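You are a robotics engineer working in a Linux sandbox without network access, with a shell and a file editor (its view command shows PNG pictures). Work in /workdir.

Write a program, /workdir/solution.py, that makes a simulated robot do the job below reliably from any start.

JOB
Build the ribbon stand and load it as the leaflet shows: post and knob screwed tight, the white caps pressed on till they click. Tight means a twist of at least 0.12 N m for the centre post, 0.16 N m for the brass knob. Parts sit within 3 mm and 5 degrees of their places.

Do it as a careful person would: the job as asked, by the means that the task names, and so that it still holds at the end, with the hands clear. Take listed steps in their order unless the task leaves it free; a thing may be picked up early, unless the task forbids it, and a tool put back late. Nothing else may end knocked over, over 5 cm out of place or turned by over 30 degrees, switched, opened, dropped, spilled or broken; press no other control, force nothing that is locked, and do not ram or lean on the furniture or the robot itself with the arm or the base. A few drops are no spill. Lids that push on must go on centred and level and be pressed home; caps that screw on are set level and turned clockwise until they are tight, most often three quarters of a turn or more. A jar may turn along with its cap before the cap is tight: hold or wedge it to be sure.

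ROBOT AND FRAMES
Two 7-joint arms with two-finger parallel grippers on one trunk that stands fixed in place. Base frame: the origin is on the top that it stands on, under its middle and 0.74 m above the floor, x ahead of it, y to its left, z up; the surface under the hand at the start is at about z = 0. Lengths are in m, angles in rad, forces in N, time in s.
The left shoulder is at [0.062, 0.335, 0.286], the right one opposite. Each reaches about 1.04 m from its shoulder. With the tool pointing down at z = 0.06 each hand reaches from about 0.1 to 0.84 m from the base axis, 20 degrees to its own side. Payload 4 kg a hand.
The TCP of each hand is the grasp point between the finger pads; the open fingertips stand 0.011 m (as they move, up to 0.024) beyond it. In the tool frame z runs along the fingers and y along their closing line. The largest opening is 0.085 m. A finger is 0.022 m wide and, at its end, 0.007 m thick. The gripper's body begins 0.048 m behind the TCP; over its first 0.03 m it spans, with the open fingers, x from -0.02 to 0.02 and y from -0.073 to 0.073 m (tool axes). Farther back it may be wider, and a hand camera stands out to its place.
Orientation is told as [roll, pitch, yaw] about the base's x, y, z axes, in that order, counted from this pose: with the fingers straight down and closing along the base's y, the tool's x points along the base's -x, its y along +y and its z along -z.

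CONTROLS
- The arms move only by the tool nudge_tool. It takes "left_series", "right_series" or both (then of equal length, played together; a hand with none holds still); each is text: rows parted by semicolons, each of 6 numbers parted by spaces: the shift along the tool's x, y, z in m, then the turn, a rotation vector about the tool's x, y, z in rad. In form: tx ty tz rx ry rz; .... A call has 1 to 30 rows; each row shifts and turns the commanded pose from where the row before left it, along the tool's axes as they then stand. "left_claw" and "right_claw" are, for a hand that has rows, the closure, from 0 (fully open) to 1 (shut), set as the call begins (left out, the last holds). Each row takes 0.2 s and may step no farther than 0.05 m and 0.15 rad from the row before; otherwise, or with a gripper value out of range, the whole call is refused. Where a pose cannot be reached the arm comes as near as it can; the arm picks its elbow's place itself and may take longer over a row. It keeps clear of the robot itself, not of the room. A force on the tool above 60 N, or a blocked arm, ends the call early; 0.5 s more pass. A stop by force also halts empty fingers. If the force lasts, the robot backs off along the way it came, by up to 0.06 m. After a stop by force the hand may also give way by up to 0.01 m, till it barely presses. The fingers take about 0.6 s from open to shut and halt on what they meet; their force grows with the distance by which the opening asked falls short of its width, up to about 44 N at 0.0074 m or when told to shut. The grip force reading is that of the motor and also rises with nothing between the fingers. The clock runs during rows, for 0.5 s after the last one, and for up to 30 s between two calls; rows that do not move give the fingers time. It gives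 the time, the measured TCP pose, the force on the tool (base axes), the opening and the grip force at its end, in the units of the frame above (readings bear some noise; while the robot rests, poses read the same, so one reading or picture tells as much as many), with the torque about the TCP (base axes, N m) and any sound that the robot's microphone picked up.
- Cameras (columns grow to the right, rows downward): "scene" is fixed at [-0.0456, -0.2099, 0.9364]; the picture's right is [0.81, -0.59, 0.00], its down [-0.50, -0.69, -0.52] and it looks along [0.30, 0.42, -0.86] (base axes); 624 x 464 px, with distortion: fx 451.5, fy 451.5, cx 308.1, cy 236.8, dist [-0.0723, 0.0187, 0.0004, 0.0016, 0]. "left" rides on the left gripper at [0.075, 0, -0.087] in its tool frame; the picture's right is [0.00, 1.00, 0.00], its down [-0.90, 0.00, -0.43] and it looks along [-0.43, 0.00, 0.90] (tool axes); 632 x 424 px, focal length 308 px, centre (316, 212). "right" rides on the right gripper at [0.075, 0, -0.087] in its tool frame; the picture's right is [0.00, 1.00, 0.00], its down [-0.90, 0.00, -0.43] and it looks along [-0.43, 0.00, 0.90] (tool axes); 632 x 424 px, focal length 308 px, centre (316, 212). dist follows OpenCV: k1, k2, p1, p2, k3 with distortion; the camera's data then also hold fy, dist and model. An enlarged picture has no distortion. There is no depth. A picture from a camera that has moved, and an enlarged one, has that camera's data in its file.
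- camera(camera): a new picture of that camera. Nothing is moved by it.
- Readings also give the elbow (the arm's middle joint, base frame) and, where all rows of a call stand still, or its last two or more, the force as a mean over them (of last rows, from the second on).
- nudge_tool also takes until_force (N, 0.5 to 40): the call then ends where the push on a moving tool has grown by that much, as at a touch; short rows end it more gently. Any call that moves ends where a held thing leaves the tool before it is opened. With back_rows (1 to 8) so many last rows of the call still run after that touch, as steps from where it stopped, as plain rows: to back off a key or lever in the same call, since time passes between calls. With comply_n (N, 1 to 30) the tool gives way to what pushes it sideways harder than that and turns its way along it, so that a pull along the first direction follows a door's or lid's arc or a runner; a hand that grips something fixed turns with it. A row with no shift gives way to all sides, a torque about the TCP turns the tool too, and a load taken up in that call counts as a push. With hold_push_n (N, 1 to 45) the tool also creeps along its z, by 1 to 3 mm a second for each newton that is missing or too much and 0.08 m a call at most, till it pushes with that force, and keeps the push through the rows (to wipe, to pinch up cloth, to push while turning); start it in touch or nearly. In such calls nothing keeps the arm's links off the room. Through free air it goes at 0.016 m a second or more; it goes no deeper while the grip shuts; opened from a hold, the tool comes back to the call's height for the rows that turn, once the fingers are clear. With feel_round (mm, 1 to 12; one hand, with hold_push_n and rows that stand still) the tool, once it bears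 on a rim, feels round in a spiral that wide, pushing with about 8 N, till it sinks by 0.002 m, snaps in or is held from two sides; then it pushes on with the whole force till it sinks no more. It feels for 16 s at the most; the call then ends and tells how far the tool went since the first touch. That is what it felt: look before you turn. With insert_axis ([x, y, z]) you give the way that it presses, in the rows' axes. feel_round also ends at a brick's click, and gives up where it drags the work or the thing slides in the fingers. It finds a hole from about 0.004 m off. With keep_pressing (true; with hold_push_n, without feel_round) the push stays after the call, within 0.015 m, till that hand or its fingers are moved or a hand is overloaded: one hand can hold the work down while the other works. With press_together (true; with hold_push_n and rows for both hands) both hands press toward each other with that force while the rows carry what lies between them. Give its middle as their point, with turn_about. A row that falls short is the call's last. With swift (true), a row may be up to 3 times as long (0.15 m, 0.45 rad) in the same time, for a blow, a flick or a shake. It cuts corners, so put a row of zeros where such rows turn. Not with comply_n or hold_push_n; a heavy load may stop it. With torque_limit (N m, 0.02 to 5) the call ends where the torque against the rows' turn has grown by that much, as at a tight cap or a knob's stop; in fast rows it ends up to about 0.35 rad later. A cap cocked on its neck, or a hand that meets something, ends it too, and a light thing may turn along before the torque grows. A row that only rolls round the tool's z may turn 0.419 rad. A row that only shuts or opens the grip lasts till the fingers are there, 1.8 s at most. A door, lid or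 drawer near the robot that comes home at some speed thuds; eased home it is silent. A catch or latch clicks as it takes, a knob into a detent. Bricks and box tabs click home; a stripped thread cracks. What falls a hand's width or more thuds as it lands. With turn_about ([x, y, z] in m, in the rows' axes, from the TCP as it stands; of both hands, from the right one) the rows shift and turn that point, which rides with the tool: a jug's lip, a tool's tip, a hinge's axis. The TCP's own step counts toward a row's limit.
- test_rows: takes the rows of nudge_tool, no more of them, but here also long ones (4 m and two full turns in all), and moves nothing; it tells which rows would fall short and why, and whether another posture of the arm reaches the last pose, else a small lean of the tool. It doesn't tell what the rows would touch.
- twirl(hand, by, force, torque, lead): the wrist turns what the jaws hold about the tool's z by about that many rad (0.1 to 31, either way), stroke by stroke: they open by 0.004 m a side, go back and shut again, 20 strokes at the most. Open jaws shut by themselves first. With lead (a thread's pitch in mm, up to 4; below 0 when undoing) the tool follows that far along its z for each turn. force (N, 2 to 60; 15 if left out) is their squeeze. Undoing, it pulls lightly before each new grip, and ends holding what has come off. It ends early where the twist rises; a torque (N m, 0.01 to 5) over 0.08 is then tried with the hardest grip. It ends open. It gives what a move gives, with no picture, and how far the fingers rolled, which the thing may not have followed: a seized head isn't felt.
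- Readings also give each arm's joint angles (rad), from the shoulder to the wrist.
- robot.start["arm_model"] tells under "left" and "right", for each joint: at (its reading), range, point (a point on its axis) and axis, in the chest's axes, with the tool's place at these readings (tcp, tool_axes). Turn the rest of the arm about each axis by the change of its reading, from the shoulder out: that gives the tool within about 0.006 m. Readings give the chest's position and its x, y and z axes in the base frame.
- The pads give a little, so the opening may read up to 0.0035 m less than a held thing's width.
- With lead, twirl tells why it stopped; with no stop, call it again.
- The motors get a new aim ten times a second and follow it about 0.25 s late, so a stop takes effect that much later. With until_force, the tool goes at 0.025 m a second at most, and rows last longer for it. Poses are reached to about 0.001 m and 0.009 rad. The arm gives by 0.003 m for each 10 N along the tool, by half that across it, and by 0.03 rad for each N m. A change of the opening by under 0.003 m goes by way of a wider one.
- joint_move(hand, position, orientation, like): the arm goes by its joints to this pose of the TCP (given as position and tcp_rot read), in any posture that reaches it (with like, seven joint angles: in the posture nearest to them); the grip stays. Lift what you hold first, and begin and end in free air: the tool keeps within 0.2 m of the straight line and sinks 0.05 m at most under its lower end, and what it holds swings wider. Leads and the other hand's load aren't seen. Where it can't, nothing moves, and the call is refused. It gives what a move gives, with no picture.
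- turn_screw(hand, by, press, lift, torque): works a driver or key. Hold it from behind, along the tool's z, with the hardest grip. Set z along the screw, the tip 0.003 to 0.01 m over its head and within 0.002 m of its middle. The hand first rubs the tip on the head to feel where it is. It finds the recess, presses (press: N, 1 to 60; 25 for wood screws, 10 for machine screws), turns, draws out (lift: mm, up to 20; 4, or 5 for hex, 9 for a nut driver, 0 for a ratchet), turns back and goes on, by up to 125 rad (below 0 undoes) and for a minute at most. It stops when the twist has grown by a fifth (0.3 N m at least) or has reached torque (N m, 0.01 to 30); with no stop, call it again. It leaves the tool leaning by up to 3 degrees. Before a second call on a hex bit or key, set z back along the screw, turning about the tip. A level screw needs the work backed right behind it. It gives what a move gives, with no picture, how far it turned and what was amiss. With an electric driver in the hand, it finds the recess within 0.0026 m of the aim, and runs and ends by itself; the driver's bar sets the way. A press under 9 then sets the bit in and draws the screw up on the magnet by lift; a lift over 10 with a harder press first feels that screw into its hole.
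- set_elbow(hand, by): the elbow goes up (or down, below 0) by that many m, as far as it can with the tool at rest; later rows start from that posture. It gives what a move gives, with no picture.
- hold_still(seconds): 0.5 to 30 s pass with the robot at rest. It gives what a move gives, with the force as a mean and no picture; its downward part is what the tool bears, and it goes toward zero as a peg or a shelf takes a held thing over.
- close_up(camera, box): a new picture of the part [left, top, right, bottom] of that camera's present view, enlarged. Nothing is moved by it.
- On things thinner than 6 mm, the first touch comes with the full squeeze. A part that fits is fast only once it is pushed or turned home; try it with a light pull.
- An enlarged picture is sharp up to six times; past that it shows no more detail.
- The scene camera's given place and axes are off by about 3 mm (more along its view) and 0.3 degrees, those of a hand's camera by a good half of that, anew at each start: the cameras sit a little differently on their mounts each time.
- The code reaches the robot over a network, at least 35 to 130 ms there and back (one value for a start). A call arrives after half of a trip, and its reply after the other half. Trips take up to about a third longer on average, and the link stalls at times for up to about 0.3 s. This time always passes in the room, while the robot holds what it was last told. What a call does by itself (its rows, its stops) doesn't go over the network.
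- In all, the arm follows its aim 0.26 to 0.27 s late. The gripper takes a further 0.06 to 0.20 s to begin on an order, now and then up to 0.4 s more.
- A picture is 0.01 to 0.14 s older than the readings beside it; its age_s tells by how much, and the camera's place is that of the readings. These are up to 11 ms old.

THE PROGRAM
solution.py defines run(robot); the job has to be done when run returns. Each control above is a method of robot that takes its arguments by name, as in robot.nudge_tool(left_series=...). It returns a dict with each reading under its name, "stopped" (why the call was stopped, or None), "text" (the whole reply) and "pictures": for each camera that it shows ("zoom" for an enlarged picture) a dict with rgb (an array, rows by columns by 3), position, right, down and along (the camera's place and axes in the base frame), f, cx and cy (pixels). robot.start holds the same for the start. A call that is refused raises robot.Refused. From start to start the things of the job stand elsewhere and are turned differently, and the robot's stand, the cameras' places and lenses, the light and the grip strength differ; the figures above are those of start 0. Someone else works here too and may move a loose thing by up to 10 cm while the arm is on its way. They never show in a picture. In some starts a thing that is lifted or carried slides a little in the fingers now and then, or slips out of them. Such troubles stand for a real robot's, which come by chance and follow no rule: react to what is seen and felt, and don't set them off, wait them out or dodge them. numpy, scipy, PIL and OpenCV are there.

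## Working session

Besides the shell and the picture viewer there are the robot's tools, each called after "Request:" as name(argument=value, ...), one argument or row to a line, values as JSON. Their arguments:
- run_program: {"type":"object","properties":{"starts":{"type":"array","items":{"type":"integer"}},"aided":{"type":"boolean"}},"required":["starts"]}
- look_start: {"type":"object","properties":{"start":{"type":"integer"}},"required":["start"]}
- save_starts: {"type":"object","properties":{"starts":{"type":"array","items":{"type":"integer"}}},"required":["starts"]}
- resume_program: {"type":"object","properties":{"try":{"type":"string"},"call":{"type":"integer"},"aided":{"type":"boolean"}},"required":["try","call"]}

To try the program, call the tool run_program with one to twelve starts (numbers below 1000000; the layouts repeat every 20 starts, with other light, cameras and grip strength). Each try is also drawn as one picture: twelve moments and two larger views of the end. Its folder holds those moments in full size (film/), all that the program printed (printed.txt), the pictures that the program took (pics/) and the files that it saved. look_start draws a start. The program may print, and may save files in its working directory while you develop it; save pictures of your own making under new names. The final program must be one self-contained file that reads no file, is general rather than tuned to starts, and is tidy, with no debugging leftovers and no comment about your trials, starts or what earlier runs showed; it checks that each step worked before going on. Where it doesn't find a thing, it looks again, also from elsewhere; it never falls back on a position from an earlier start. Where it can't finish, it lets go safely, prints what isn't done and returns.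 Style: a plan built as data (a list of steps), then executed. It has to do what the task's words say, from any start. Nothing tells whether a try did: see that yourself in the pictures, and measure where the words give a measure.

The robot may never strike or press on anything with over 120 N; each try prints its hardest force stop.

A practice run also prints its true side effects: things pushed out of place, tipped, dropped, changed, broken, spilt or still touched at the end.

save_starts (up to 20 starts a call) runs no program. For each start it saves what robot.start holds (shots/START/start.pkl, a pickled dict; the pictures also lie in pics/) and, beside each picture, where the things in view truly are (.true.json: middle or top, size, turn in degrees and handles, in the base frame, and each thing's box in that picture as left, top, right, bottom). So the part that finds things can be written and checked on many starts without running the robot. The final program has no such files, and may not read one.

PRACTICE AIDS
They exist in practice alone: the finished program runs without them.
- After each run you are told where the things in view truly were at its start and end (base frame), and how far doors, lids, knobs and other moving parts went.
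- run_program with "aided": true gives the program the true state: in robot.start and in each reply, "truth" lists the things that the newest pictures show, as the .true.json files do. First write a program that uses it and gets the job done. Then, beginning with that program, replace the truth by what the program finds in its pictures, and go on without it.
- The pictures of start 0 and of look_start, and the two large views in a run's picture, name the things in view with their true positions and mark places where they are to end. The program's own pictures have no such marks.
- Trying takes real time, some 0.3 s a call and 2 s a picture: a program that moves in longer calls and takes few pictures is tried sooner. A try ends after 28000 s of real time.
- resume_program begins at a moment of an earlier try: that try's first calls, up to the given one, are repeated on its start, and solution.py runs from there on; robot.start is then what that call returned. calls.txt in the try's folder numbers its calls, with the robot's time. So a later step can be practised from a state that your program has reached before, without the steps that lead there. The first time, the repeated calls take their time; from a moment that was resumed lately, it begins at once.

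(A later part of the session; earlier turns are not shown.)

```bash
cd /workdir && wc -l src/* && cat src/00* src/10* src/20* src/25* src/27*
```

```text
   19 src/00_head.py
   72 src/10_geometry.py
  117 src/20_shapes.py
   43 src/25_hand.py
   63 src/27_plan.py
  207 src/30_vision.py
   95 src/40_room.py
  153 src/45_scene.py
  205 src/50_arm.py
   99 src/55_grasp.py
  227 src/60_finder.py
  195 src/65_handler.py
  182 src/70_job.py
 1677 total
"""Builds the ribbon stand and loads it as its leaflet shows.

PLAN lists the steps. For each, the hand cameras find the part, a hand fetches it (standing it
upright first if need be) and mounts it by touch, and a last look confirms that it sits right.
Lengths are in metres, angles in radians, forces in newtons.
"""
from contextlib import suppress
from dataclasses import dataclass
from functools import cached_property, lru_cache
from itertools import islice, product
from typing import NamedTuple

import cv2
import numpy as np
from scipy.optimize import least_squares
from scipy.sparse.csgraph import dijkstra
from scipy.spatial.transform import Rotation


# ---------------------------------------------------------------- geometry

UP = np.array([0., 0., 1.])
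DOWN = np.diag([-1., 1., -1.])      # the tool's axes at orientation [0, 0, 0]


def unit(v):
    return v / (np.linalg.norm(v, axis=-1, keepdims=True) + 1e-12)


def wrapped(angle):
    return (angle + np.pi) % (2 * np.pi) - np.pi


def toward(heading):
    """Level unit vectors for headings counted from the base's x axis."""
    return np.stack([np.cos(heading), np.sin(heading), np.zeros_like(heading)], -1)


def heading_of(v):
    return np.arctan2(v[1], v[0])


def turn(rotvec):
    return Rotation.from_rotvec(rotvec).as_matrix()


def attitude(heading, lean=0.):
    """Tool axes with the camera's side toward heading; a lean above 0 swings the fingers that way."""
    return turn(UP * (heading + np.pi)) @ DOWN @ turn([0, lean, 0])


def at_height(point, z):
    return np.array([point[0], point[1], z])


def apart(a, b):
    """Distance as seen from above."""
    return np.linalg.norm(np.asarray(a)[..., :2] - np.asarray(b)[..., :2], axis=-1)


class Pose(NamedTuple):
    p: np.ndarray
    R: np.ndarray

    def world(self, points):
        return self.p + np.asarray(points) @ self.R.T

    def local(self, points):
        return (np.asarray(points) - self.p) @ self.R

    def shifted(self, by):
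        return Pose(self.p + by, self.R)

    def overturned(self):
        return Pose(self.p, self.R * [1, -1, -1])

    def carrying(self, other):
        """Where a thing is whose pose in this frame is other."""
        return Pose(self.world(other.p), self.R @ other.R)

    def inverse(self):
        return Pose(-self.p @ self.R, self.R.T)

    @property
    def heading(self):
        return heading_of(self.R[:, 1]) + np.pi / 2


ORIGIN = Pose(np.zeros(3), np.eye(3))


# ---------------------------------------------------------------- what the things look like

def circle(radius, centre, start=0., end=2 * np.pi):
    count = int(np.clip((end - start) * radius / 0.0025, 20, 48))
    return np.asarray(centre) + radius * toward(np.linspace(start, end, count + 1))


def rectangle(half_x, half_y):
    return np.array([(half_x * x, half_y * y, 0) for x, y in ((1, 1), (-1, 1), (-1, -1), (1, -1), (1, 1))])


def pieces(lines, longest):
    """Cuts polylines into short pieces; returns their middles and their spans."""
    middles, spans = [], []
    for line in map(np.asarray, lines):
        for a, b in zip(line, line[1:]):
            count = int(np.linalg.norm(b - a) / longest) + 1
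            middles += [a + (b - a) * (i + 0.5) / count for i in range(count)]
            spans += [(b - a) / count] * count
    return np.array(middles), np.array(spans)


class Drawing:
    """A thing known by edges that are always in view."""

    def __init__(self, lines, longest=0.01):
        self.points, self.spans = pieces(lines, longest)

    def edges(self, eye):
        return self.points, self.spans


class Slab:
    """A flat part; its outline runs anticlockwise and its holes run clockwise."""

    def __init__(self, loops, height):
        self.height = height
        self.points, self.spans = pieces(loops, 0.004)
        self.radius = apart(self.points, UP).max()
        self.radii, self.levels = np.full(2, self.radius), np.array([-height, height]) / 2

    def edges(self, eye):
        near = UP * np.copysign(self.height / 2, eye[2])
        wall = (np.cross(self.spans, UP) * (eye - self.points)).sum(1) > 0
        return np.r_[self.points + near, self.points[wall] - near], np.r_[self.spans, self.spans[wall]]


class Lathed:
    """A round part, given in mm by (diameter, height) corners from foot to top and by further circles.

    The corners whose numbers are listed in blunt show no circle.
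    """

    def __init__(self, corners, circles=(), blunt=()):
        self.height = corners[-1][1] / 1000
        rims = np.array([*corners, *circles]) / [2000, 1000] - [0, self.height / 2]
        self.radii, self.levels = rims[:len(corners)].T
        self.radius = self.radii.max()
        self.points, self.spans = pieces([circle(r, UP * z) for i, (r, z) in enumerate(rims) if i not in blunt], 1.)
        self.flank = pieces([np.c_[self.radii, 0 * self.radii, self.levels]], 0.003)

    def edges(self, eye):
        """The circles and contour lines that are seen from eye, given in the part's own frame."""
        (r, _, z), (dr, _, dz) = self.flank[0].T, self.flank[1].T
        grazing = (r * dz + dr * (eye[2] - z)) / (dz * np.hypot(*eye[:2]) + 1e-12)
        r, z, dr, dz, grazing = (v[np.abs(grazing) < 1, None] for v in (r, z, dr, dz, grazing))
        points, spans = self.points, self.spans
        for side in (1, -1):
            out = toward(heading_of(eye) + side * np.arccos(grazing[:, 0]))
            points, spans = np.r_[points, out * r + UP * z], np.r_[spans, out * dr + UP * dz]
        rays = points[:, None] + unit(eye - points)[:, None] * np.geomspace(0.0005, 0.04, 14)[:, None]
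        body = np.interp(rays[..., 2], self.levels, self.radii, 0, 0)
        seen = (apart(rays, UP) > body - 0.0001).all(1)
        return points[seen], spans[seen]


RING_HEADINGS = {'red': 0., 'blue': 2 * np.pi / 3, 'green': 4 * np.pi / 3}
SEATS = {'middle': np.zeros(3), **{ring: 0.056 * toward(a) for ring, a in RING_HEADINGS.items()}}
MAT_TOP, BASE_TOP, RACK_TOP = 0.007, 0.033, 0.033
BASE_RADIUS, MAT_HALF = 0.0895, (0.135, 0.38)
LEAFLET_HALF, LEAFLET_SLOPE = 0.21, np.array([0.5, 0., 0.866])


def plate_loops():
    arm = np.r_[[[0.008, -0.014, 0]], circle(0.014, SEATS['red'], -np.pi / 2, np.pi / 2), [[0.008, 0.014, 0]]]
    return ([arm @ turn(UP * a).T for a in RING_HEADINGS.values()]
            + [circle(0.0046, seat)[::-1] for seat in SEATS.values()])


def leaflet_lines():
    across = [[(-LEAFLET_HALF, up), (LEAFLET_HALF, up)] for up in (0.005, 0.1, 0.189)]
    upward = [[(side, 0.005), (side, 0.19)] for side in (-LEAFLET_HALF, 0.1, LEAFLET_HALF)]
    return [[LEAFLET_SLOPE * up + [0, side, 0] for side, up in line] for line in across + upward]


BASE = Drawing([circle(BASE_RADIUS, 0.0007 * UP)]
               + [circle(r, SEATS[ring] + 0.0007 * UP) for ring in RING_HEADINGS for r in (0.0277, 0.0328)], 0.012)
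MAT = Drawing([rectangle(*MAT_HALF)], 0.02)
RACK = Drawing([rectangle(0.025, 0.075), rectangle(0.025, 0.0275)[1:] + [0, -0.1025, -0.02]])
LEAFLET = Drawing(leaflet_lines(), 0.015)
PLATE = Slab(plate_loops(), 0.008)
POST = Lathed([(21.8, 0), (21.8, 83.8), (7.7, 83.8), (7.7, 104), (6, 105)], [(21.8, 15.8)])
PEG = Lathed([(11.9, 0), (11.9, 103.5), (6.9, 103.5), (6.9, 121.8), (2.4, 126)], blunt=[3])
SPOOL = Lathed([(54, 0), (54, 1.2), (49.5, 1.2), (49.5, 24.8), (54, 24.8), (54, 26)],
               [(d, z) for d in (15, 21.2, 48.8) for z in (0, 26)])
TAPE = Lathed([(48, 0), (48, 26)], [(d, z) for d in (19, 23) for z in (0, 26)])
BOBBIN = Lathed([(24, 0), (24, 2.4), (43.6, 2.4), (43.6, 23.6), (24, 23.6), (24, 26)], [(15, 0), (15, 26)])
KNOB = Lathed([(18, 0), (18, 8), (29.6, 8), (29.6, 20.9), (22.4, 24)], [(8.6, 0), (29.6, 16)])
CAP = Lathed([(16.6, 0), (19.8, 3.6), (19.8, 15.2), (11, 19)], [(7.7, 0), (19.8, 11.7)], blunt=[1])

# Hue in degrees and saturation, once the table's grey has been made neutral.
COLOURS = {'red': (1, 0.66), 'orange': (21, 0.72), 'brown': (22, 0.43), 'wood': (30, 0.48),
           'cream': (40, 0.16), 'brass': (42, 0.78), 'yellow': (46, 0.74), 'green': (125, 0.38),
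           'mat': (162, 0.13), 'teal': (186, 0.63), 'blue': (223, 0.6), 'purple': (266, 0.51),
           'pink': (337, 0.39), 'white': (30, 0.02)}


# ---------------------------------------------------------------- the hand's own shape

OPEN = 0.085
CAMERA = Pose(np.array([0.075, 0., -0.087]), np.array([[0, 1, 0], [-0.903, 0, -0.43], [-0.43, 0, 0.903]]).T)


def fingertip(width):
    """How far the fingers, which swing on an arc, reach beyond the TCP at this opening."""
    return np.sqrt(0.0572 ** 2 - (width / 2 - 0.0065) ** 2) - 0.0331


def lofted(sections):
    """Blocks of eight corners between cross-sections given as (z, x from, x to, y from, y to)."""
    rings = [[(x, y, z) for x in (x0, x1) for y in (y0, y1)] for z, x0, x1, y0, y1 in sections]
    return [np.array(a + b) for a, b in zip(rings, rings[1:])]


def finger_blocks(width):
    tip, pad = fingertip(width), width / 2
    finger = lofted([(tip, -0.011, 0.011, pad, pad + 0.008),
                     (tip - 0.006, -0.011, 0.011, pad, pad + 0.014),
                     (tip - 0.036, -0.012, 0.012, pad, pad + 0.018),
                     (tip - 0.048, -0.019, 0.019, pad + 0.002, pad + 0.031),
                     (-0.066, -0.02, 0.02, 0.008 + pad / 3, 0.064 + pad / 5),
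                     (-0.093, -0.02, 0.02, 0.008, 0.07)])
    return finger + [block * [1, -1, 1] for block in finger]


@lru_cache(64)
def hand_balls(width):
    """The hand as balls (x, y, z, radius) in the tool's frame."""
    blocks = (finger_blocks(width)
              + lofted([(-0.048, -0.02, 0.02, -0.03, 0.03), (-0.08, -0.022, 0.022, -0.035, 0.035)])
              + lofted([(-0.084, 0.075, 0.09, -0.015, 0.015), (-0.105, 0.05, 0.1, -0.015, 0.015)])
              + lofted([(-0.085, -0.054, -0.03, -0.018, 0.018), (-0.122, -0.054, -0.03, -0.018, 0.018)])
              + lofted([(-0.143, 0.03, 0.08, -0.047, 0.047), (-0.165, 0.03, 0.08, -0.047, 0.047)]))
    sides = [block[[i, i | bit]] for block in blocks for i in range(8) for bit in (1, 2, 4) if not i & bit]
    palm = np.linspace([-0.02, 0, -0.048], [0.02, 0, -0.048], 5)
    points = np.unique(np.concatenate([pieces(sides, 0.012)[0], *blocks, palm]).round(4), axis=0)
    wrist = [(0, 0, z, 0.046) for z in np.arange(-0.125, -0.34, -0.025)]
    return np.r_[np.c_[points, np.zeros(len(points))], wrist]


# ---------------------------------------------------------------- the plan

class Kind(NamedTuple):
    shape: object
    width: float            # where it is gripped
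    grip: float             # height of the grip above its foot
    slant: float            # how far off its axis the hand may hold it for mounting
    clarity: float          # the share of its edges that a picture usually shows
    reversible: bool = False


KINDS = {'post': Kind(POST, 0.022, 0.055, 0.06, 0.55),
         'peg': Kind(PEG, 0.012, 0.080, 0.85, 0.4),
         'spool': Kind(SPOOL, 0.054, 0.019, 0.7, 0.6, True),
         'tape': Kind(TAPE, 0.048, 0.019, 0.7, 0.6, True),
         'bobbin': Kind(BOBBIN, 0.043, 0.019, 0.7, 0.55, True),
         'plate': Kind(PLATE, 0.028, 0.008, 0.1, 0.55, True),
         'knob': Kind(KNOB, 0.030, 0.014, 0.06, 0.55),
         'cap': Kind(CAP, 0.020, 0.010, 0.55, 0.52)}


class Step(NamedTuple):
    how: str                # the method of Job that mounts the part
    colour: str
    kind: str
    seat: str               # the middle of the base, or one of its coloured rings
    entry: float            # height above the base at which the part's foot meets what it goes on or into
    foot: float             # height above the base at which its foot ends
    torque: float = 0.      # the twist, in N m, that must be reached
    extra: float = 0.       # a higher twist, so that screwing on a later part does not turn this one


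PLAN = [
    Step('screw_on', 'brown', 'post', 'middle', 0.012, 0.000, torque=0.15, extra=0.28),
    Step('slide_home', 'wood', 'peg', 'green', 0.000, -0.020),
    Step('slide_home', 'wood', 'peg', 'blue', 0.000, -0.020),
    Step('slide_home', 'wood', 'peg', 'red', 0.000, -0.020),
    Step('slide_home', 'green', 'bobbin', 'green', 0.106, 0.000),
    Step('slide_home', 'blue', 'tape', 'blue', 0.106, 0.000),
    Step('slide_home', 'red', 'spool', 'red', 0.106, 0.000),
    Step('slide_home', 'orange', 'bobbin', 'green', 0.106, 0.026),
    Step('slide_home', 'yellow', 'tape', 'blue', 0.106, 0.026),
    Step('slide_home', 'pink', 'spool', 'red', 0.106, 0.026),
    Step('slide_home', 'cream', 'bobbin', 'green', 0.106, 0.052),
    Step('slide_home', 'teal', 'tape', 'blue', 0.106, 0.052),
    Step('slide_home', 'purple', 'spool', 'red', 0.106, 0.052),
    Step('slide_home', 'brown', 'plate', 'middle', 0.106, 0.084),
    Step('screw_on', 'brass', 'knob', 'middle', 0.105, 0.092, torque=0.21),
    Step('click_on', 'white', 'cap', 'green', 0.106, 0.095),
    Step('click_on', 'white', 'cap', 'blue', 0.106, 0.095),
    Step('click_on', 'white', 'cap', 'red', 0.106, 0.095),
]
THREAD_PITCH = 1.25         # mm a turn


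class Mishap(Exception):
    """A step did not go as meant; it can be tried again."""


class NoWay(Mishap):
    """The hand cannot get to a place; it has not moved."""
```

```bash
cd /workdir && cat src/30* src/40* src/45*
```

```text
# ---------------------------------------------------------------- pictures

@dataclass
class Lens:
    """What has been learnt about one camera: its colour cast and how it sits on its mount."""
    grey: np.ndarray
    error: Pose = ORIGIN

    def balance(self, pictures):
        """Takes the table, the commonest light and pale thing in view, as neutral grey."""
        colours = np.concatenate([p.rgb[p.clear > 0][::17] for p in pictures]).astype(np.float32)
        for paleness in (0.75, 0.92):
            balanced = colours / self.grey
            pale = colours[balanced.min(1) > paleness * balanced.max(1)]
            self.grey = np.median(pale[pale.sum(1) > 0.8 * np.median(pale.sum(1))], axis=0)


def sample(image, pixels):
    """The image's values at a table of pixel positions; 0 outside it."""
    return cv2.remap(image, np.clip(pixels, -9, 9999).astype(np.float32), None, cv2.INTER_LINEAR)


def edge_field(balanced):
    """The edges of an image as vectors of doubled angle and of length up to 1."""
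    smooth = cv2.GaussianBlur(np.log(balanced + 0.3, dtype=np.float32), (0, 0), 1.)
    gx, gy = (cv2.Sobel(smooth, -1, *order, scale=1 / 8) for order in ((1, 0), (0, 1)))
    field = np.dstack([(gx * gx - gy * gy).sum(2), (2 * gx * gy).sum(2)])
    return field / (cv2.dilate(np.linalg.norm(field, axis=2), np.ones((5, 5)))[..., None] + 0.012 ** 2)


def edge_across(field, nx, ny):
    """How clearly, up to 1, an edge runs across the direction (nx, ny)."""
    return np.clip(field[..., 0] * (nx * nx - ny * ny) + field[..., 1] * 2 * nx * ny, -1, 1)


class Picture:
    def __init__(self, data, lens, fingers):
        self.rgb, self.lens, self.f = np.asarray(data['rgb'], np.uint8), lens, data['f']
        self.centre = np.array([data['cx'], data['cy']]) - 0.5
        axes = np.array([data['right'], data['down'], data['along']]).T
        self.given = Pose(np.array(data['position'], float), Rotation.from_matrix(axes).as_matrix())
        self.clear = np.ones(self.rgb.shape[:2], np.uint8)
        for corners in fingers:
            cv2.fillConvexPoly(self.clear, cv2.convexHull(self.pixels(corners).astype(np.int32)), 0)

    @property
    def camera(self):
        return self.given.carrying(self.lens.error)

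    def pixels(self, points):
        seen = self.camera.local(points)
        return self.centre + self.f * seen[..., :2] / np.maximum(seen[..., 2:], 0.002)

    def scale(self, point):
        """Pixels per metre at that point."""
        return self.f / max(self.camera.local(point)[2], 0.02)

    def shows(self, point):
        return bool(sample(self.clear, self.pixels(point)[None, None]).item())

    @cached_property
    def edge_levels(self):
        """The edge field, from fine to coarse."""
        levels = [edge_field(self.rgb / self.lens.grey) * self.clear[..., None]]
        while len(levels) < 6:
            levels.append(cv2.pyrDown(levels[-1]) * (1.4 if len(levels) == 1 else 1.8))
        return levels

    def edge_strength(self, pixels, normals, level=0):
        return edge_across(sample(self.edge_levels[level], pixels / 2 ** level), *normals.T)


class Outline:
    """The edges that a shape at some pose would leave in a picture."""

    def __init__(self, shape, pose, picture):
        points, spans = shape.edges(pose.local(picture.camera.p))
        pixels = picture.pixels(pose.world(points))
        along = picture.pixels(pose.world(points + spans / 2)) - pixels
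        keep = sample(picture.clear, pixels[None])[0] > 0
        self.picture, self.pose, self.scale = picture, pose, picture.scale(pose.p)
        self.points, self.pixels = points, pixels
        self.normals = unit(along[:, ::-1] * [1, -1])
        self.lengths = keep * 2 * np.linalg.norm(along, axis=1) / self.scale

    def support(self, shifts, blur):
        """For each shift of the shape, by how many metres found edges outweigh missing ones."""
        level = int(np.clip(np.round(np.log2(blur * self.scale * 1.5)), 0, 5))
        pixels = self.picture.pixels(self.pose.world(self.points) + shifts[:, None])
        return (self.picture.edge_strength(pixels, self.normals, level) - 0.25) @ self.lengths

    def nearest_edges(self, reach):
        """For each point, where along its normal the best edge within reach lies, and how clear it is."""
        reach = max(reach * self.scale, 2.)
        steps = np.arange(-np.ceil(reach) - 2, np.ceil(reach) + 2.1, 0.5)[:, None]
        strength = self.picture.edge_strength(self.pixels + steps[..., None] * self.normals, self.normals).clip(0)
        best = (strength * np.exp(-(steps / reach) ** 2)).argmax(0)
        offset = steps[best, 0]
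        for _ in range(2):
            peak = strength * (np.abs(steps - offset) < 1.8) + 1e-9
            offset = (peak * steps).sum(0) / peak.sum(0)
        clearness = strength[best, np.arange(len(best))] * (self.lengths > 0)
        return (self.pixels * self.normals).sum(1) + offset, clearness

    def misfit(self, pose, found, clearness):
        """How far, in metres, the edges of the shape at this pose lie from those found."""
        across = (self.picture.pixels(pose.world(self.points)) * self.normals).sum(1)
        return (across - found) * clearness / self.scale


class Fit(NamedTuple):
    pose: Pose
    support: float      # grows with the length of edge that was found
    share: float        # the share of the expected edges that was found


def judged(shape, pose, pictures):
    outlines = [Outline(shape, pose, picture) for picture in pictures]
    support = sum(outline.support(np.zeros((1, 3)), 0.0003)[0] for outline in outlines)
    return Fit(pose, support, 0.25 + support / (sum(outline.lengths.sum() for outline in outlines) + 0.005))


def refined(shape, start, pictures, slack, reach=0.002, axes=np.eye(3)):
    """Draws a shape onto the nearest edges; slack is the shift and turn it may need, along these axes."""
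    def moved(x):
        return Pose(start.p + axes @ (x * slack)[:3], turn(axes @ (x * slack)[3:]) @ start.R)

    x = np.zeros(6)
    for reach in np.geomspace(reach, 0.0005, 6):
        outlines = [Outline(shape, moved(x), picture) for picture in pictures]
        edges = [outline.nearest_edges(reach) for outline in outlines]
        misfit, *probes = (np.concatenate([o.misfit(pose, *e) for o, e in zip(outlines, edges)])
                           for pose in map(moved, [x, *(x + 0.01 * np.eye(6))]))
        slope, step = (np.array(probes) - misfit) / 0.01, np.zeros(6)
        for _ in range(4):
            weighted = slope / ((misfit + step @ slope) ** 2 + (reach / 2) ** 2)
            step = -np.linalg.solve(weighted @ slope.T + 4 * np.eye(6), weighted @ misfit + 4 * x)
        x = x + step
    return judged(shape, moved(x), pictures)


def grid(step, x=0., y=0., z=0.):
    """Shifts out to these distances along each axis."""
    return np.array(list(product(*(step * np.arange(-round(e / step), round(e / step) + 1) for e in (x, y, z)))))


def best_fit(shape, guesses, pictures, shifts, blur, slack, axes=np.eye(3), keep=4):
    """Tries every guessed pose at every shift and refines the most promising few."""
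    rough = []
    for guess in guesses:
        support = sum(Outline(shape, guess, picture).support(shifts, blur) for picture in pictures)
        rough.append((support.max(), guess.shifted(shifts[support.argmax()])))
    rough.sort(key=lambda entry: -entry[0])
    fits = [refined(shape, pose, pictures, slack, 2 * blur, axes) for _, pose in rough[:keep]]
    return max(fits, key=lambda fit: fit.support)


def likeness(balanced, colour):
    """From 0 to 1, how well each pixel of a balanced image matches a named colour."""
    hue, saturation = COLOURS[colour]
    h, s, v = cv2.split(cv2.cvtColor(balanced.astype(np.float32), cv2.COLOR_RGB2HSV))
    off = np.radians(h - hue)
    miss = (((s * np.cos(off) - saturation) / (0.05 + 0.22 * saturation)) ** 2
            + (s * np.sin(off) / (0.05 + 0.08 * saturation)) ** 2)
    return (v > 0.25) / (1 + miss ** 3)


class TopView:
    """A picture redrawn as a map of the level plane at some height."""
    STEP = 0.0015

    def __init__(self, picture, z=0.02):
        eye = picture.camera.p
        span = 1.1 * (eye[2] - z)
        steps = np.arange(-span, span, self.STEP)
        self.eye = eye
        self.places = np.dstack([*np.meshgrid(eye[0] + steps, eye[1] + steps), np.full((len(steps),) * 2, z)])
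        pixels = picture.pixels(self.places)
        self.valid = (sample(picture.clear, pixels) > 0) & (apart(self.places, eye) < span)
        self.colours = (sample(picture.rgb, pixels) / picture.lens.grey).astype(np.float32)

    def mean(self, image, radius):
        return cv2.blur(image.astype(np.float32), (2 * round(radius / self.STEP) + 1,) * 2)

    def enclosed(self, radius):
        """From 0 to 1, how fully edges surround each place at about this distance."""
        field = edge_field(self.colours) * (self.mean(self.valid, 0.005) > 0.99)[..., None]
        near, far = 0.8 * radius / self.STEP, round(1.45 * radius / self.STEP)
        total = 0
        for out in toward(np.arange(12) * np.pi / 6)[:, :2]:
            spoke = cv2.line(np.zeros((2 * far + 1,) * 2, np.uint8),
                             *(np.round(far + r * out).astype(int).tolist() for r in (near, far)), 1)
            total += np.log(cv2.dilate(edge_across(field, *out.tolist()), spoke).clip(0.1))
        return np.exp(total / 12)

    def blobs(self, colour, radius):
        """(strength, place) of the patches of this colour and about this size."""
        mask = likeness(self.colours, colour) * self.valid
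        if colour == 'white':       # the table has the same colour, so only edges tell
            strength = 0.5 * self.mean(mask, 0.5 * radius) * self.enclosed(radius)
        else:
            strength = self.mean(mask, 0.8 * radius) - self.mean(mask, 2 * radius)
        strength = cv2.GaussianBlur(strength, (0, 0), 0.2 * radius / self.STEP)
        peaks = (strength > 0.12) & (strength == cv2.dilate(strength, np.ones((15, 15))))
        return list(zip(strength[peaks], self.places[peaks]))


# ---------------------------------------------------------------- what is in the way

class Block(NamedTuple):
    """An obstacle: a rounded rectangle that rises from the table up to top, leaning back by slope."""
    x: float
    y: float
    top: float
    radius: float
    heading: float = 0.
    half_x: float = 0.
    half_y: float = 0.
    slope: float = 0.


def distances(points, blocks):
    """From each point (rows) to each block (columns); below 0 inside it."""
    x, y, top, radius, heading, half_x, half_y, slope = np.asarray(blocks, np.float32).T
    px, py, pz = np.atleast_2d(points).astype(np.float32).T[..., None]
    cos, sin = np.cos(heading), np.sin(heading)
    u = np.abs((px - x) * cos + (py - y) * sin - slope * pz) - half_x
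    v = np.abs((py - y) * cos - (px - x) * sin) - half_y

    def outside(a, b):
        return np.sqrt(np.maximum(a, 0) ** 2 + np.maximum(b, 0) ** 2) + np.minimum(np.maximum(a, b), 0)

    return outside(outside(u, v) - radius, pz - top)


def gaps(pose, balls, blocks):
    """How far a hand at this pose stays from each block."""
    result = distances(pose.world([0, 0, -0.12]), blocks)[0] - 0.27
    near = result < 0.04
    result[near] = (distances(pose.world(balls[:, :3]), blocks[near]) - balls[:, 3:]).min(0)
    return result


def crowding(pose, balls, blocks):
    """A cost for being near things; infinite where the hand would touch one."""
    gap = gaps(pose, balls, blocks)
    return np.inf if gap.min() < 0.001 else (np.clip(1 - gap / 0.02, 0, 1) ** 3).sum()


def in_sight(eye, point, blocks):
    return distances(point + np.linspace(0.04, 1, 40)[:, None] * (eye - point), blocks).min() > 0


def floor_under(point, blocks):
    """The height of the highest block that is below this point."""
    over = distances(at_height(point, -0.01), blocks)[0] < 0
    return blocks[over & (blocks[:, 2] < point[2]), 2].max(initial=0.)


def half_height(shape, axis):
    """How far a part with this axis reaches below its middle."""
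    return (shape.radii * np.hypot(*axis[:2]) - shape.levels * axis[2]).max()


@dataclass(eq=False)
class Part:
    name: str
    kind: Kind
    colour: str
    pose: Pose = None       # of its middle, with z from foot to top; None while it is not found
    last_seen: np.ndarray = None
    mounted: bool = False
    spoilt: tuple = ()      # poses of the hand in grasps that failed
    setbacks: int = 0

    @property
    def shape(self):
        return self.kind.shape

    @property
    def is_long(self):
        return self.shape in (POST, PEG)

    @property
    def is_roll(self):
        return self.shape in (SPOOL, TAPE, BOBBIN)

    def ends(self, pose):
        return pose.world(np.outer([-0.5, 0.5], UP * self.shape.height))

    def block(self):
        axis = self.pose.R[:, 2]
        return Block(*self.pose.p[:2], self.pose.p[2] + half_height(self.shape, -axis), self.shape.radius,
                     heading_of(axis), max(0., np.hypot(*axis[:2]) * (self.shape.height - self.shape.radius) / 2))

    def balls(self, held):
        """Its bulk, for keeping it clear of things while it is carried."""
        levels = np.linspace(-0.5, 0.5, 2 + int(self.shape.height / 0.03)) * self.shape.height
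        points = held.world(np.concatenate([circle(self.shape.radius, UP * z)[::2] for z in levels]))
        return np.c_[points, np.zeros(len(points))]


# ---------------------------------------------------------------- finding things

FLAT_SLACK = np.array([0.004, 0.004, 0.002, 0., 0., 0.05])      # shift and turn that a fit may need
LEVEL_SLACK = np.array([0.004, 0.004, 0., 0., 0., 0.05])
FREE_SLACK = np.array([0.003, 0.003, 0.003, 0.2, 0.2, 0.2])
SEEN = 0.28                 # a thing counts as seen from this share of its edges on
BASE_SEEN = 0.2             # less will do for the base, which is partly hidden


def nearest(pictures, point, count):
    return sorted((p for p in pictures if p.shows(point)), key=lambda p: apart(p.camera.p, point))[:count]


def turned(point, headings):
    return [Pose(point, turn(UP * heading)) for heading in headings]


def tilted(tilts):
    """Rotations by each (tilt, count): by that tilt, to that many sides."""
    return [turn(toward(2 * np.pi * i / count) * tilt) for tilt, count in tilts for i in range(count)]


ALL_TILTS = tilted([(tilt, 1 + int(21 * np.sin(tilt))) for tilt in np.linspace(0, np.pi, 11)])


class Scene:
    """What has been seen on the table so far."""

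    def __init__(self, shoulders):
        self.parts = [Part(f'{step.colour} {step.kind}', KINDS[step.kind], step.colour) for step in PLAN]
        self.base = self.mat = None
        self.table = Block(0.33, 0, 1., 0., 0., 0.4, 1.)
        self.clutter = []
        self.fixed = [Block(0, 0, 0., 9.),                                  # the table
                      Block(0.82, 0, 2., 0., 0., 0.1, 2.),                  # the wall behind it
                      Block(0.005, 0, 0.11, 0.06), Block(-0.02, 0, 2., 0.05),       # the robot's mast
                      *(Block(x, y, 2., 0.058) for x, y, _ in shoulders)]

    def ground(self):
        """The blocks of all that is no loose part."""
        return np.array(self.fixed + ([] if self.base is None else [Block(*self.base.p[:2], BASE_TOP, BASE_RADIUS)]))

    def blocks(self, without=None):
        parts = [part.block() for part in self.parts if part.pose is not None and part is not without]
        clutter = [cell for cell in self.clutter if without is None or without.pose is None
                   or apart(cell, without.pose.p) > without.shape.radius + 0.02]
        return np.array([*self.ground(), *parts, *clutter])

    def move_base(self, base):
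        for part in self.parts:
            if part.mounted:
                part.pose = base.carrying(self.base.inverse().carrying(part.pose))
        self.base = base

    def sightings(self, views, colour, radius):
        """Places of such patches that no known thing accounts for, the clearest first."""
        blobs = [(*blob, view.eye) for view in views for blob in view.blobs(colour, radius)]
        known = [part.block() for part in self.parts if part.pose is not None]
        places = []
        for _, place, eye in sorted(blobs, key=lambda blob: -blob[0]):
            if (all(apart(place, other) > 0.012 + radius for other in places)
                    and distances(place, [self.table]).item() < 0
                    and not (known and distances(at_height(place, 0), known).min() < 0.004)
                    and in_sight(eye, place + 0.04 * (eye - place), self.fixed + known)):
                places.append(place)
        return places

    def fixture(self, name, fits):
        fit = max(fits, key=lambda f: f.support, default=None)
        if fit is None or fit.share < SEEN:
            raise Mishap(f'the {name} was not seen')
        return fit.pose, heading_of(fit.pose.R[:, 0])

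    def find_fixtures(self, pictures, views):
        """The base, its mat, the leaflet, and the rack with the post and the pegs."""
        base, heading = self.fixture('base', [
            best_fit(BASE, turned(at_height(place, BASE_TOP), np.arange(-1.1, 1.1, 0.1)),
                     nearest(pictures, place, 2), grid(0.003, 0.024, 0.024), 0.002, FLAT_SLACK)
            for place in self.sightings(views, 'brown', BASE_RADIUS)[:4]])
        base = max(turned(at_height(base.p, BASE_TOP), heading + np.array(list(RING_HEADINGS.values()))),
                   key=lambda pose: self.ring_match(pose, nearest(pictures, pose.p, 1)[0]))
        around = sorted(pictures, key=lambda p: apart(p.camera.p, base.p))
        mat, mat_heading = self.fixture('mat', [
            best_fit(MAT, turned(at_height(base.p, MAT_TOP), np.arange(-0.3, 0.31, 0.025)), around[:7],
                     grid(0.008, 0.05, 0.08), 0.004, FLAT_SLACK)])
        leaflet, leaflet_heading = self.fixture('leaflet', [
            best_fit(LEAFLET, turned(at_height(base.p + [0.23, 0, 0], 0), np.arange(-0.42, 0.43, 0.035)), around[:4],
                     grid(0.008, 0.1, 0.18), 0.004, FLAT_SLACK, keep=6)])
        rack, rack_heading = self.fixture('rack', [
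            best_fit(RACK, turned(at_height(place, RACK_TOP), np.arange(0, 6.28, 0.1)), nearest(pictures, place, 2),
                     grid(0.006, 0.07, 0.07), 0.003, FLAT_SLACK, keep=6)
            for place in self.sightings(views, 'wood', 0.03)[:4]])
        self.base, self.mat, self.table = base, mat, self.table._replace(y=base.p[1] - 0.14, half_y=0.64)
        self.fixed += [Block(0, mat.p[1] - 0.85, 2., 0., 0., 2., 0.1),      # the wall at the table's end
                       Block(*mat.p[:2], MAT_TOP, 0.002, mat_heading, *MAT_HALF),
                       Block(*leaflet.world([0.1, 0, 0])[:2], 0.275, 0.003, leaflet_heading, 0.1, LEAFLET_HALF + 0.003,
                             LEAFLET_SLOPE[0] / LEAFLET_SLOPE[2]),
                       Block(*rack.world([0, -0.0275, 0])[:2], RACK_TOP, 0.002, rack_heading, 0.025, 0.1025)]
        racked = [part for part in self.parts if part.is_long]
        for part, along in zip(racked, (-0.105, -0.05, 0., 0.05)):
            part.pose = Pose(at_height(rack.world([0, along, 0]), 0.013 + part.shape.height / 2), np.eye(3))

    @staticmethod
    def ring_match(base, picture):
        total = 0
        for ring in RING_HEADINGS:
            pixels = picture.pixels(base.world(circle(0.03, SEATS[ring])))
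            total += likeness(sample(picture.rgb, pixels[None]) / picture.lens.grey, ring).mean()
        return total

    def resting_poses(self, part, place):
        """The ways in which the part could lie at this place."""
        floors = sorted({floor_under(place + 0.015 * UP + aside, self.ground()) for aside in grid(0.012, 0.012, 0.012)})
        if part.shape is PLATE:
            return [pose for z in {0.023, *floors}
                    for pose in turned(at_height(place, z + 0.004), np.arange(0, 2.1, 0.07))]
        tilts = [(0., 1), (0.25, 4)]
        if part.is_long:
            tilts += [(np.pi / 2 + slope, 90) for slope in (0, 0.2, -0.2)]
        else:
            tilts += [(np.pi / 2, 28)] + [(0.97, 20)] * (part.shape is KNOB)
        tilts += [] if part.kind.reversible else [(np.pi, 1), (np.pi - 0.3, 4), (0.5, 6)]
        return [Pose(at_height(place, floor + half_height(part.shape, R[:, 2])), R)
                for floor in floors for R in tilted(tilts)]

    def find_parts(self, pictures, views):
        """Rough places for the parts that have none, the largest first."""
        for part in sorted(self.parts, key=lambda p: -p.shape.radius):
            if part.pose is not None:
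                continue
            places = self.sightings(views, part.colour, min(part.shape.radius, 0.03))
            if part.shape is CAP:
                part.pose = self.resting_poses(part, places[0])[0] if places else None
                continue
            fits = [best_fit(part.shape, [pose for pose in self.resting_poses(part, place) if abs(pose.R[2, 2]) > 0.9],
                             nearest(pictures, place, 2), grid(0.003, 0.015, 0.015, 0.003), 0.0015, FREE_SLACK, keep=2)
                    for place in places[:3]]
            fit = max(fits, key=lambda f: f.support, default=None)
            part.pose = fit.pose if fit and fit.share > 0.2 else None
            if part.shape is PLATE and part.pose is not None and part.pose.p[2] > 0.02:
                self.fixed.append(Block(*part.pose.p[:2], 0.023, 0.035))        # the disc that it rests on

    def find_clutter(self, views):
        """Large coloured patches that are no part of the job, such as cloths."""
        known, cells = self.blocks()[1:], set()
        for view in views:
            hue, saturation, _ = cv2.split(cv2.cvtColor(view.colours, cv2.COLOR_RGB2HSV))
            covered = view.mean(view.valid & (saturation > 0.2) & (hue > 190), 0.012) > 0.9
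            places = view.places[covered & (np.abs(view.places[..., 1] - view.eye[1]) < 0.25)][::9]
            cells |= {tuple(cell) for cell in (places[distances(places, known).min(1) > 0.02, :2] / 0.03).round()}
        self.clutter = [Block(0.03 * i, 0.03 * j, 0.05, 0.022) for i, j in cells]
```

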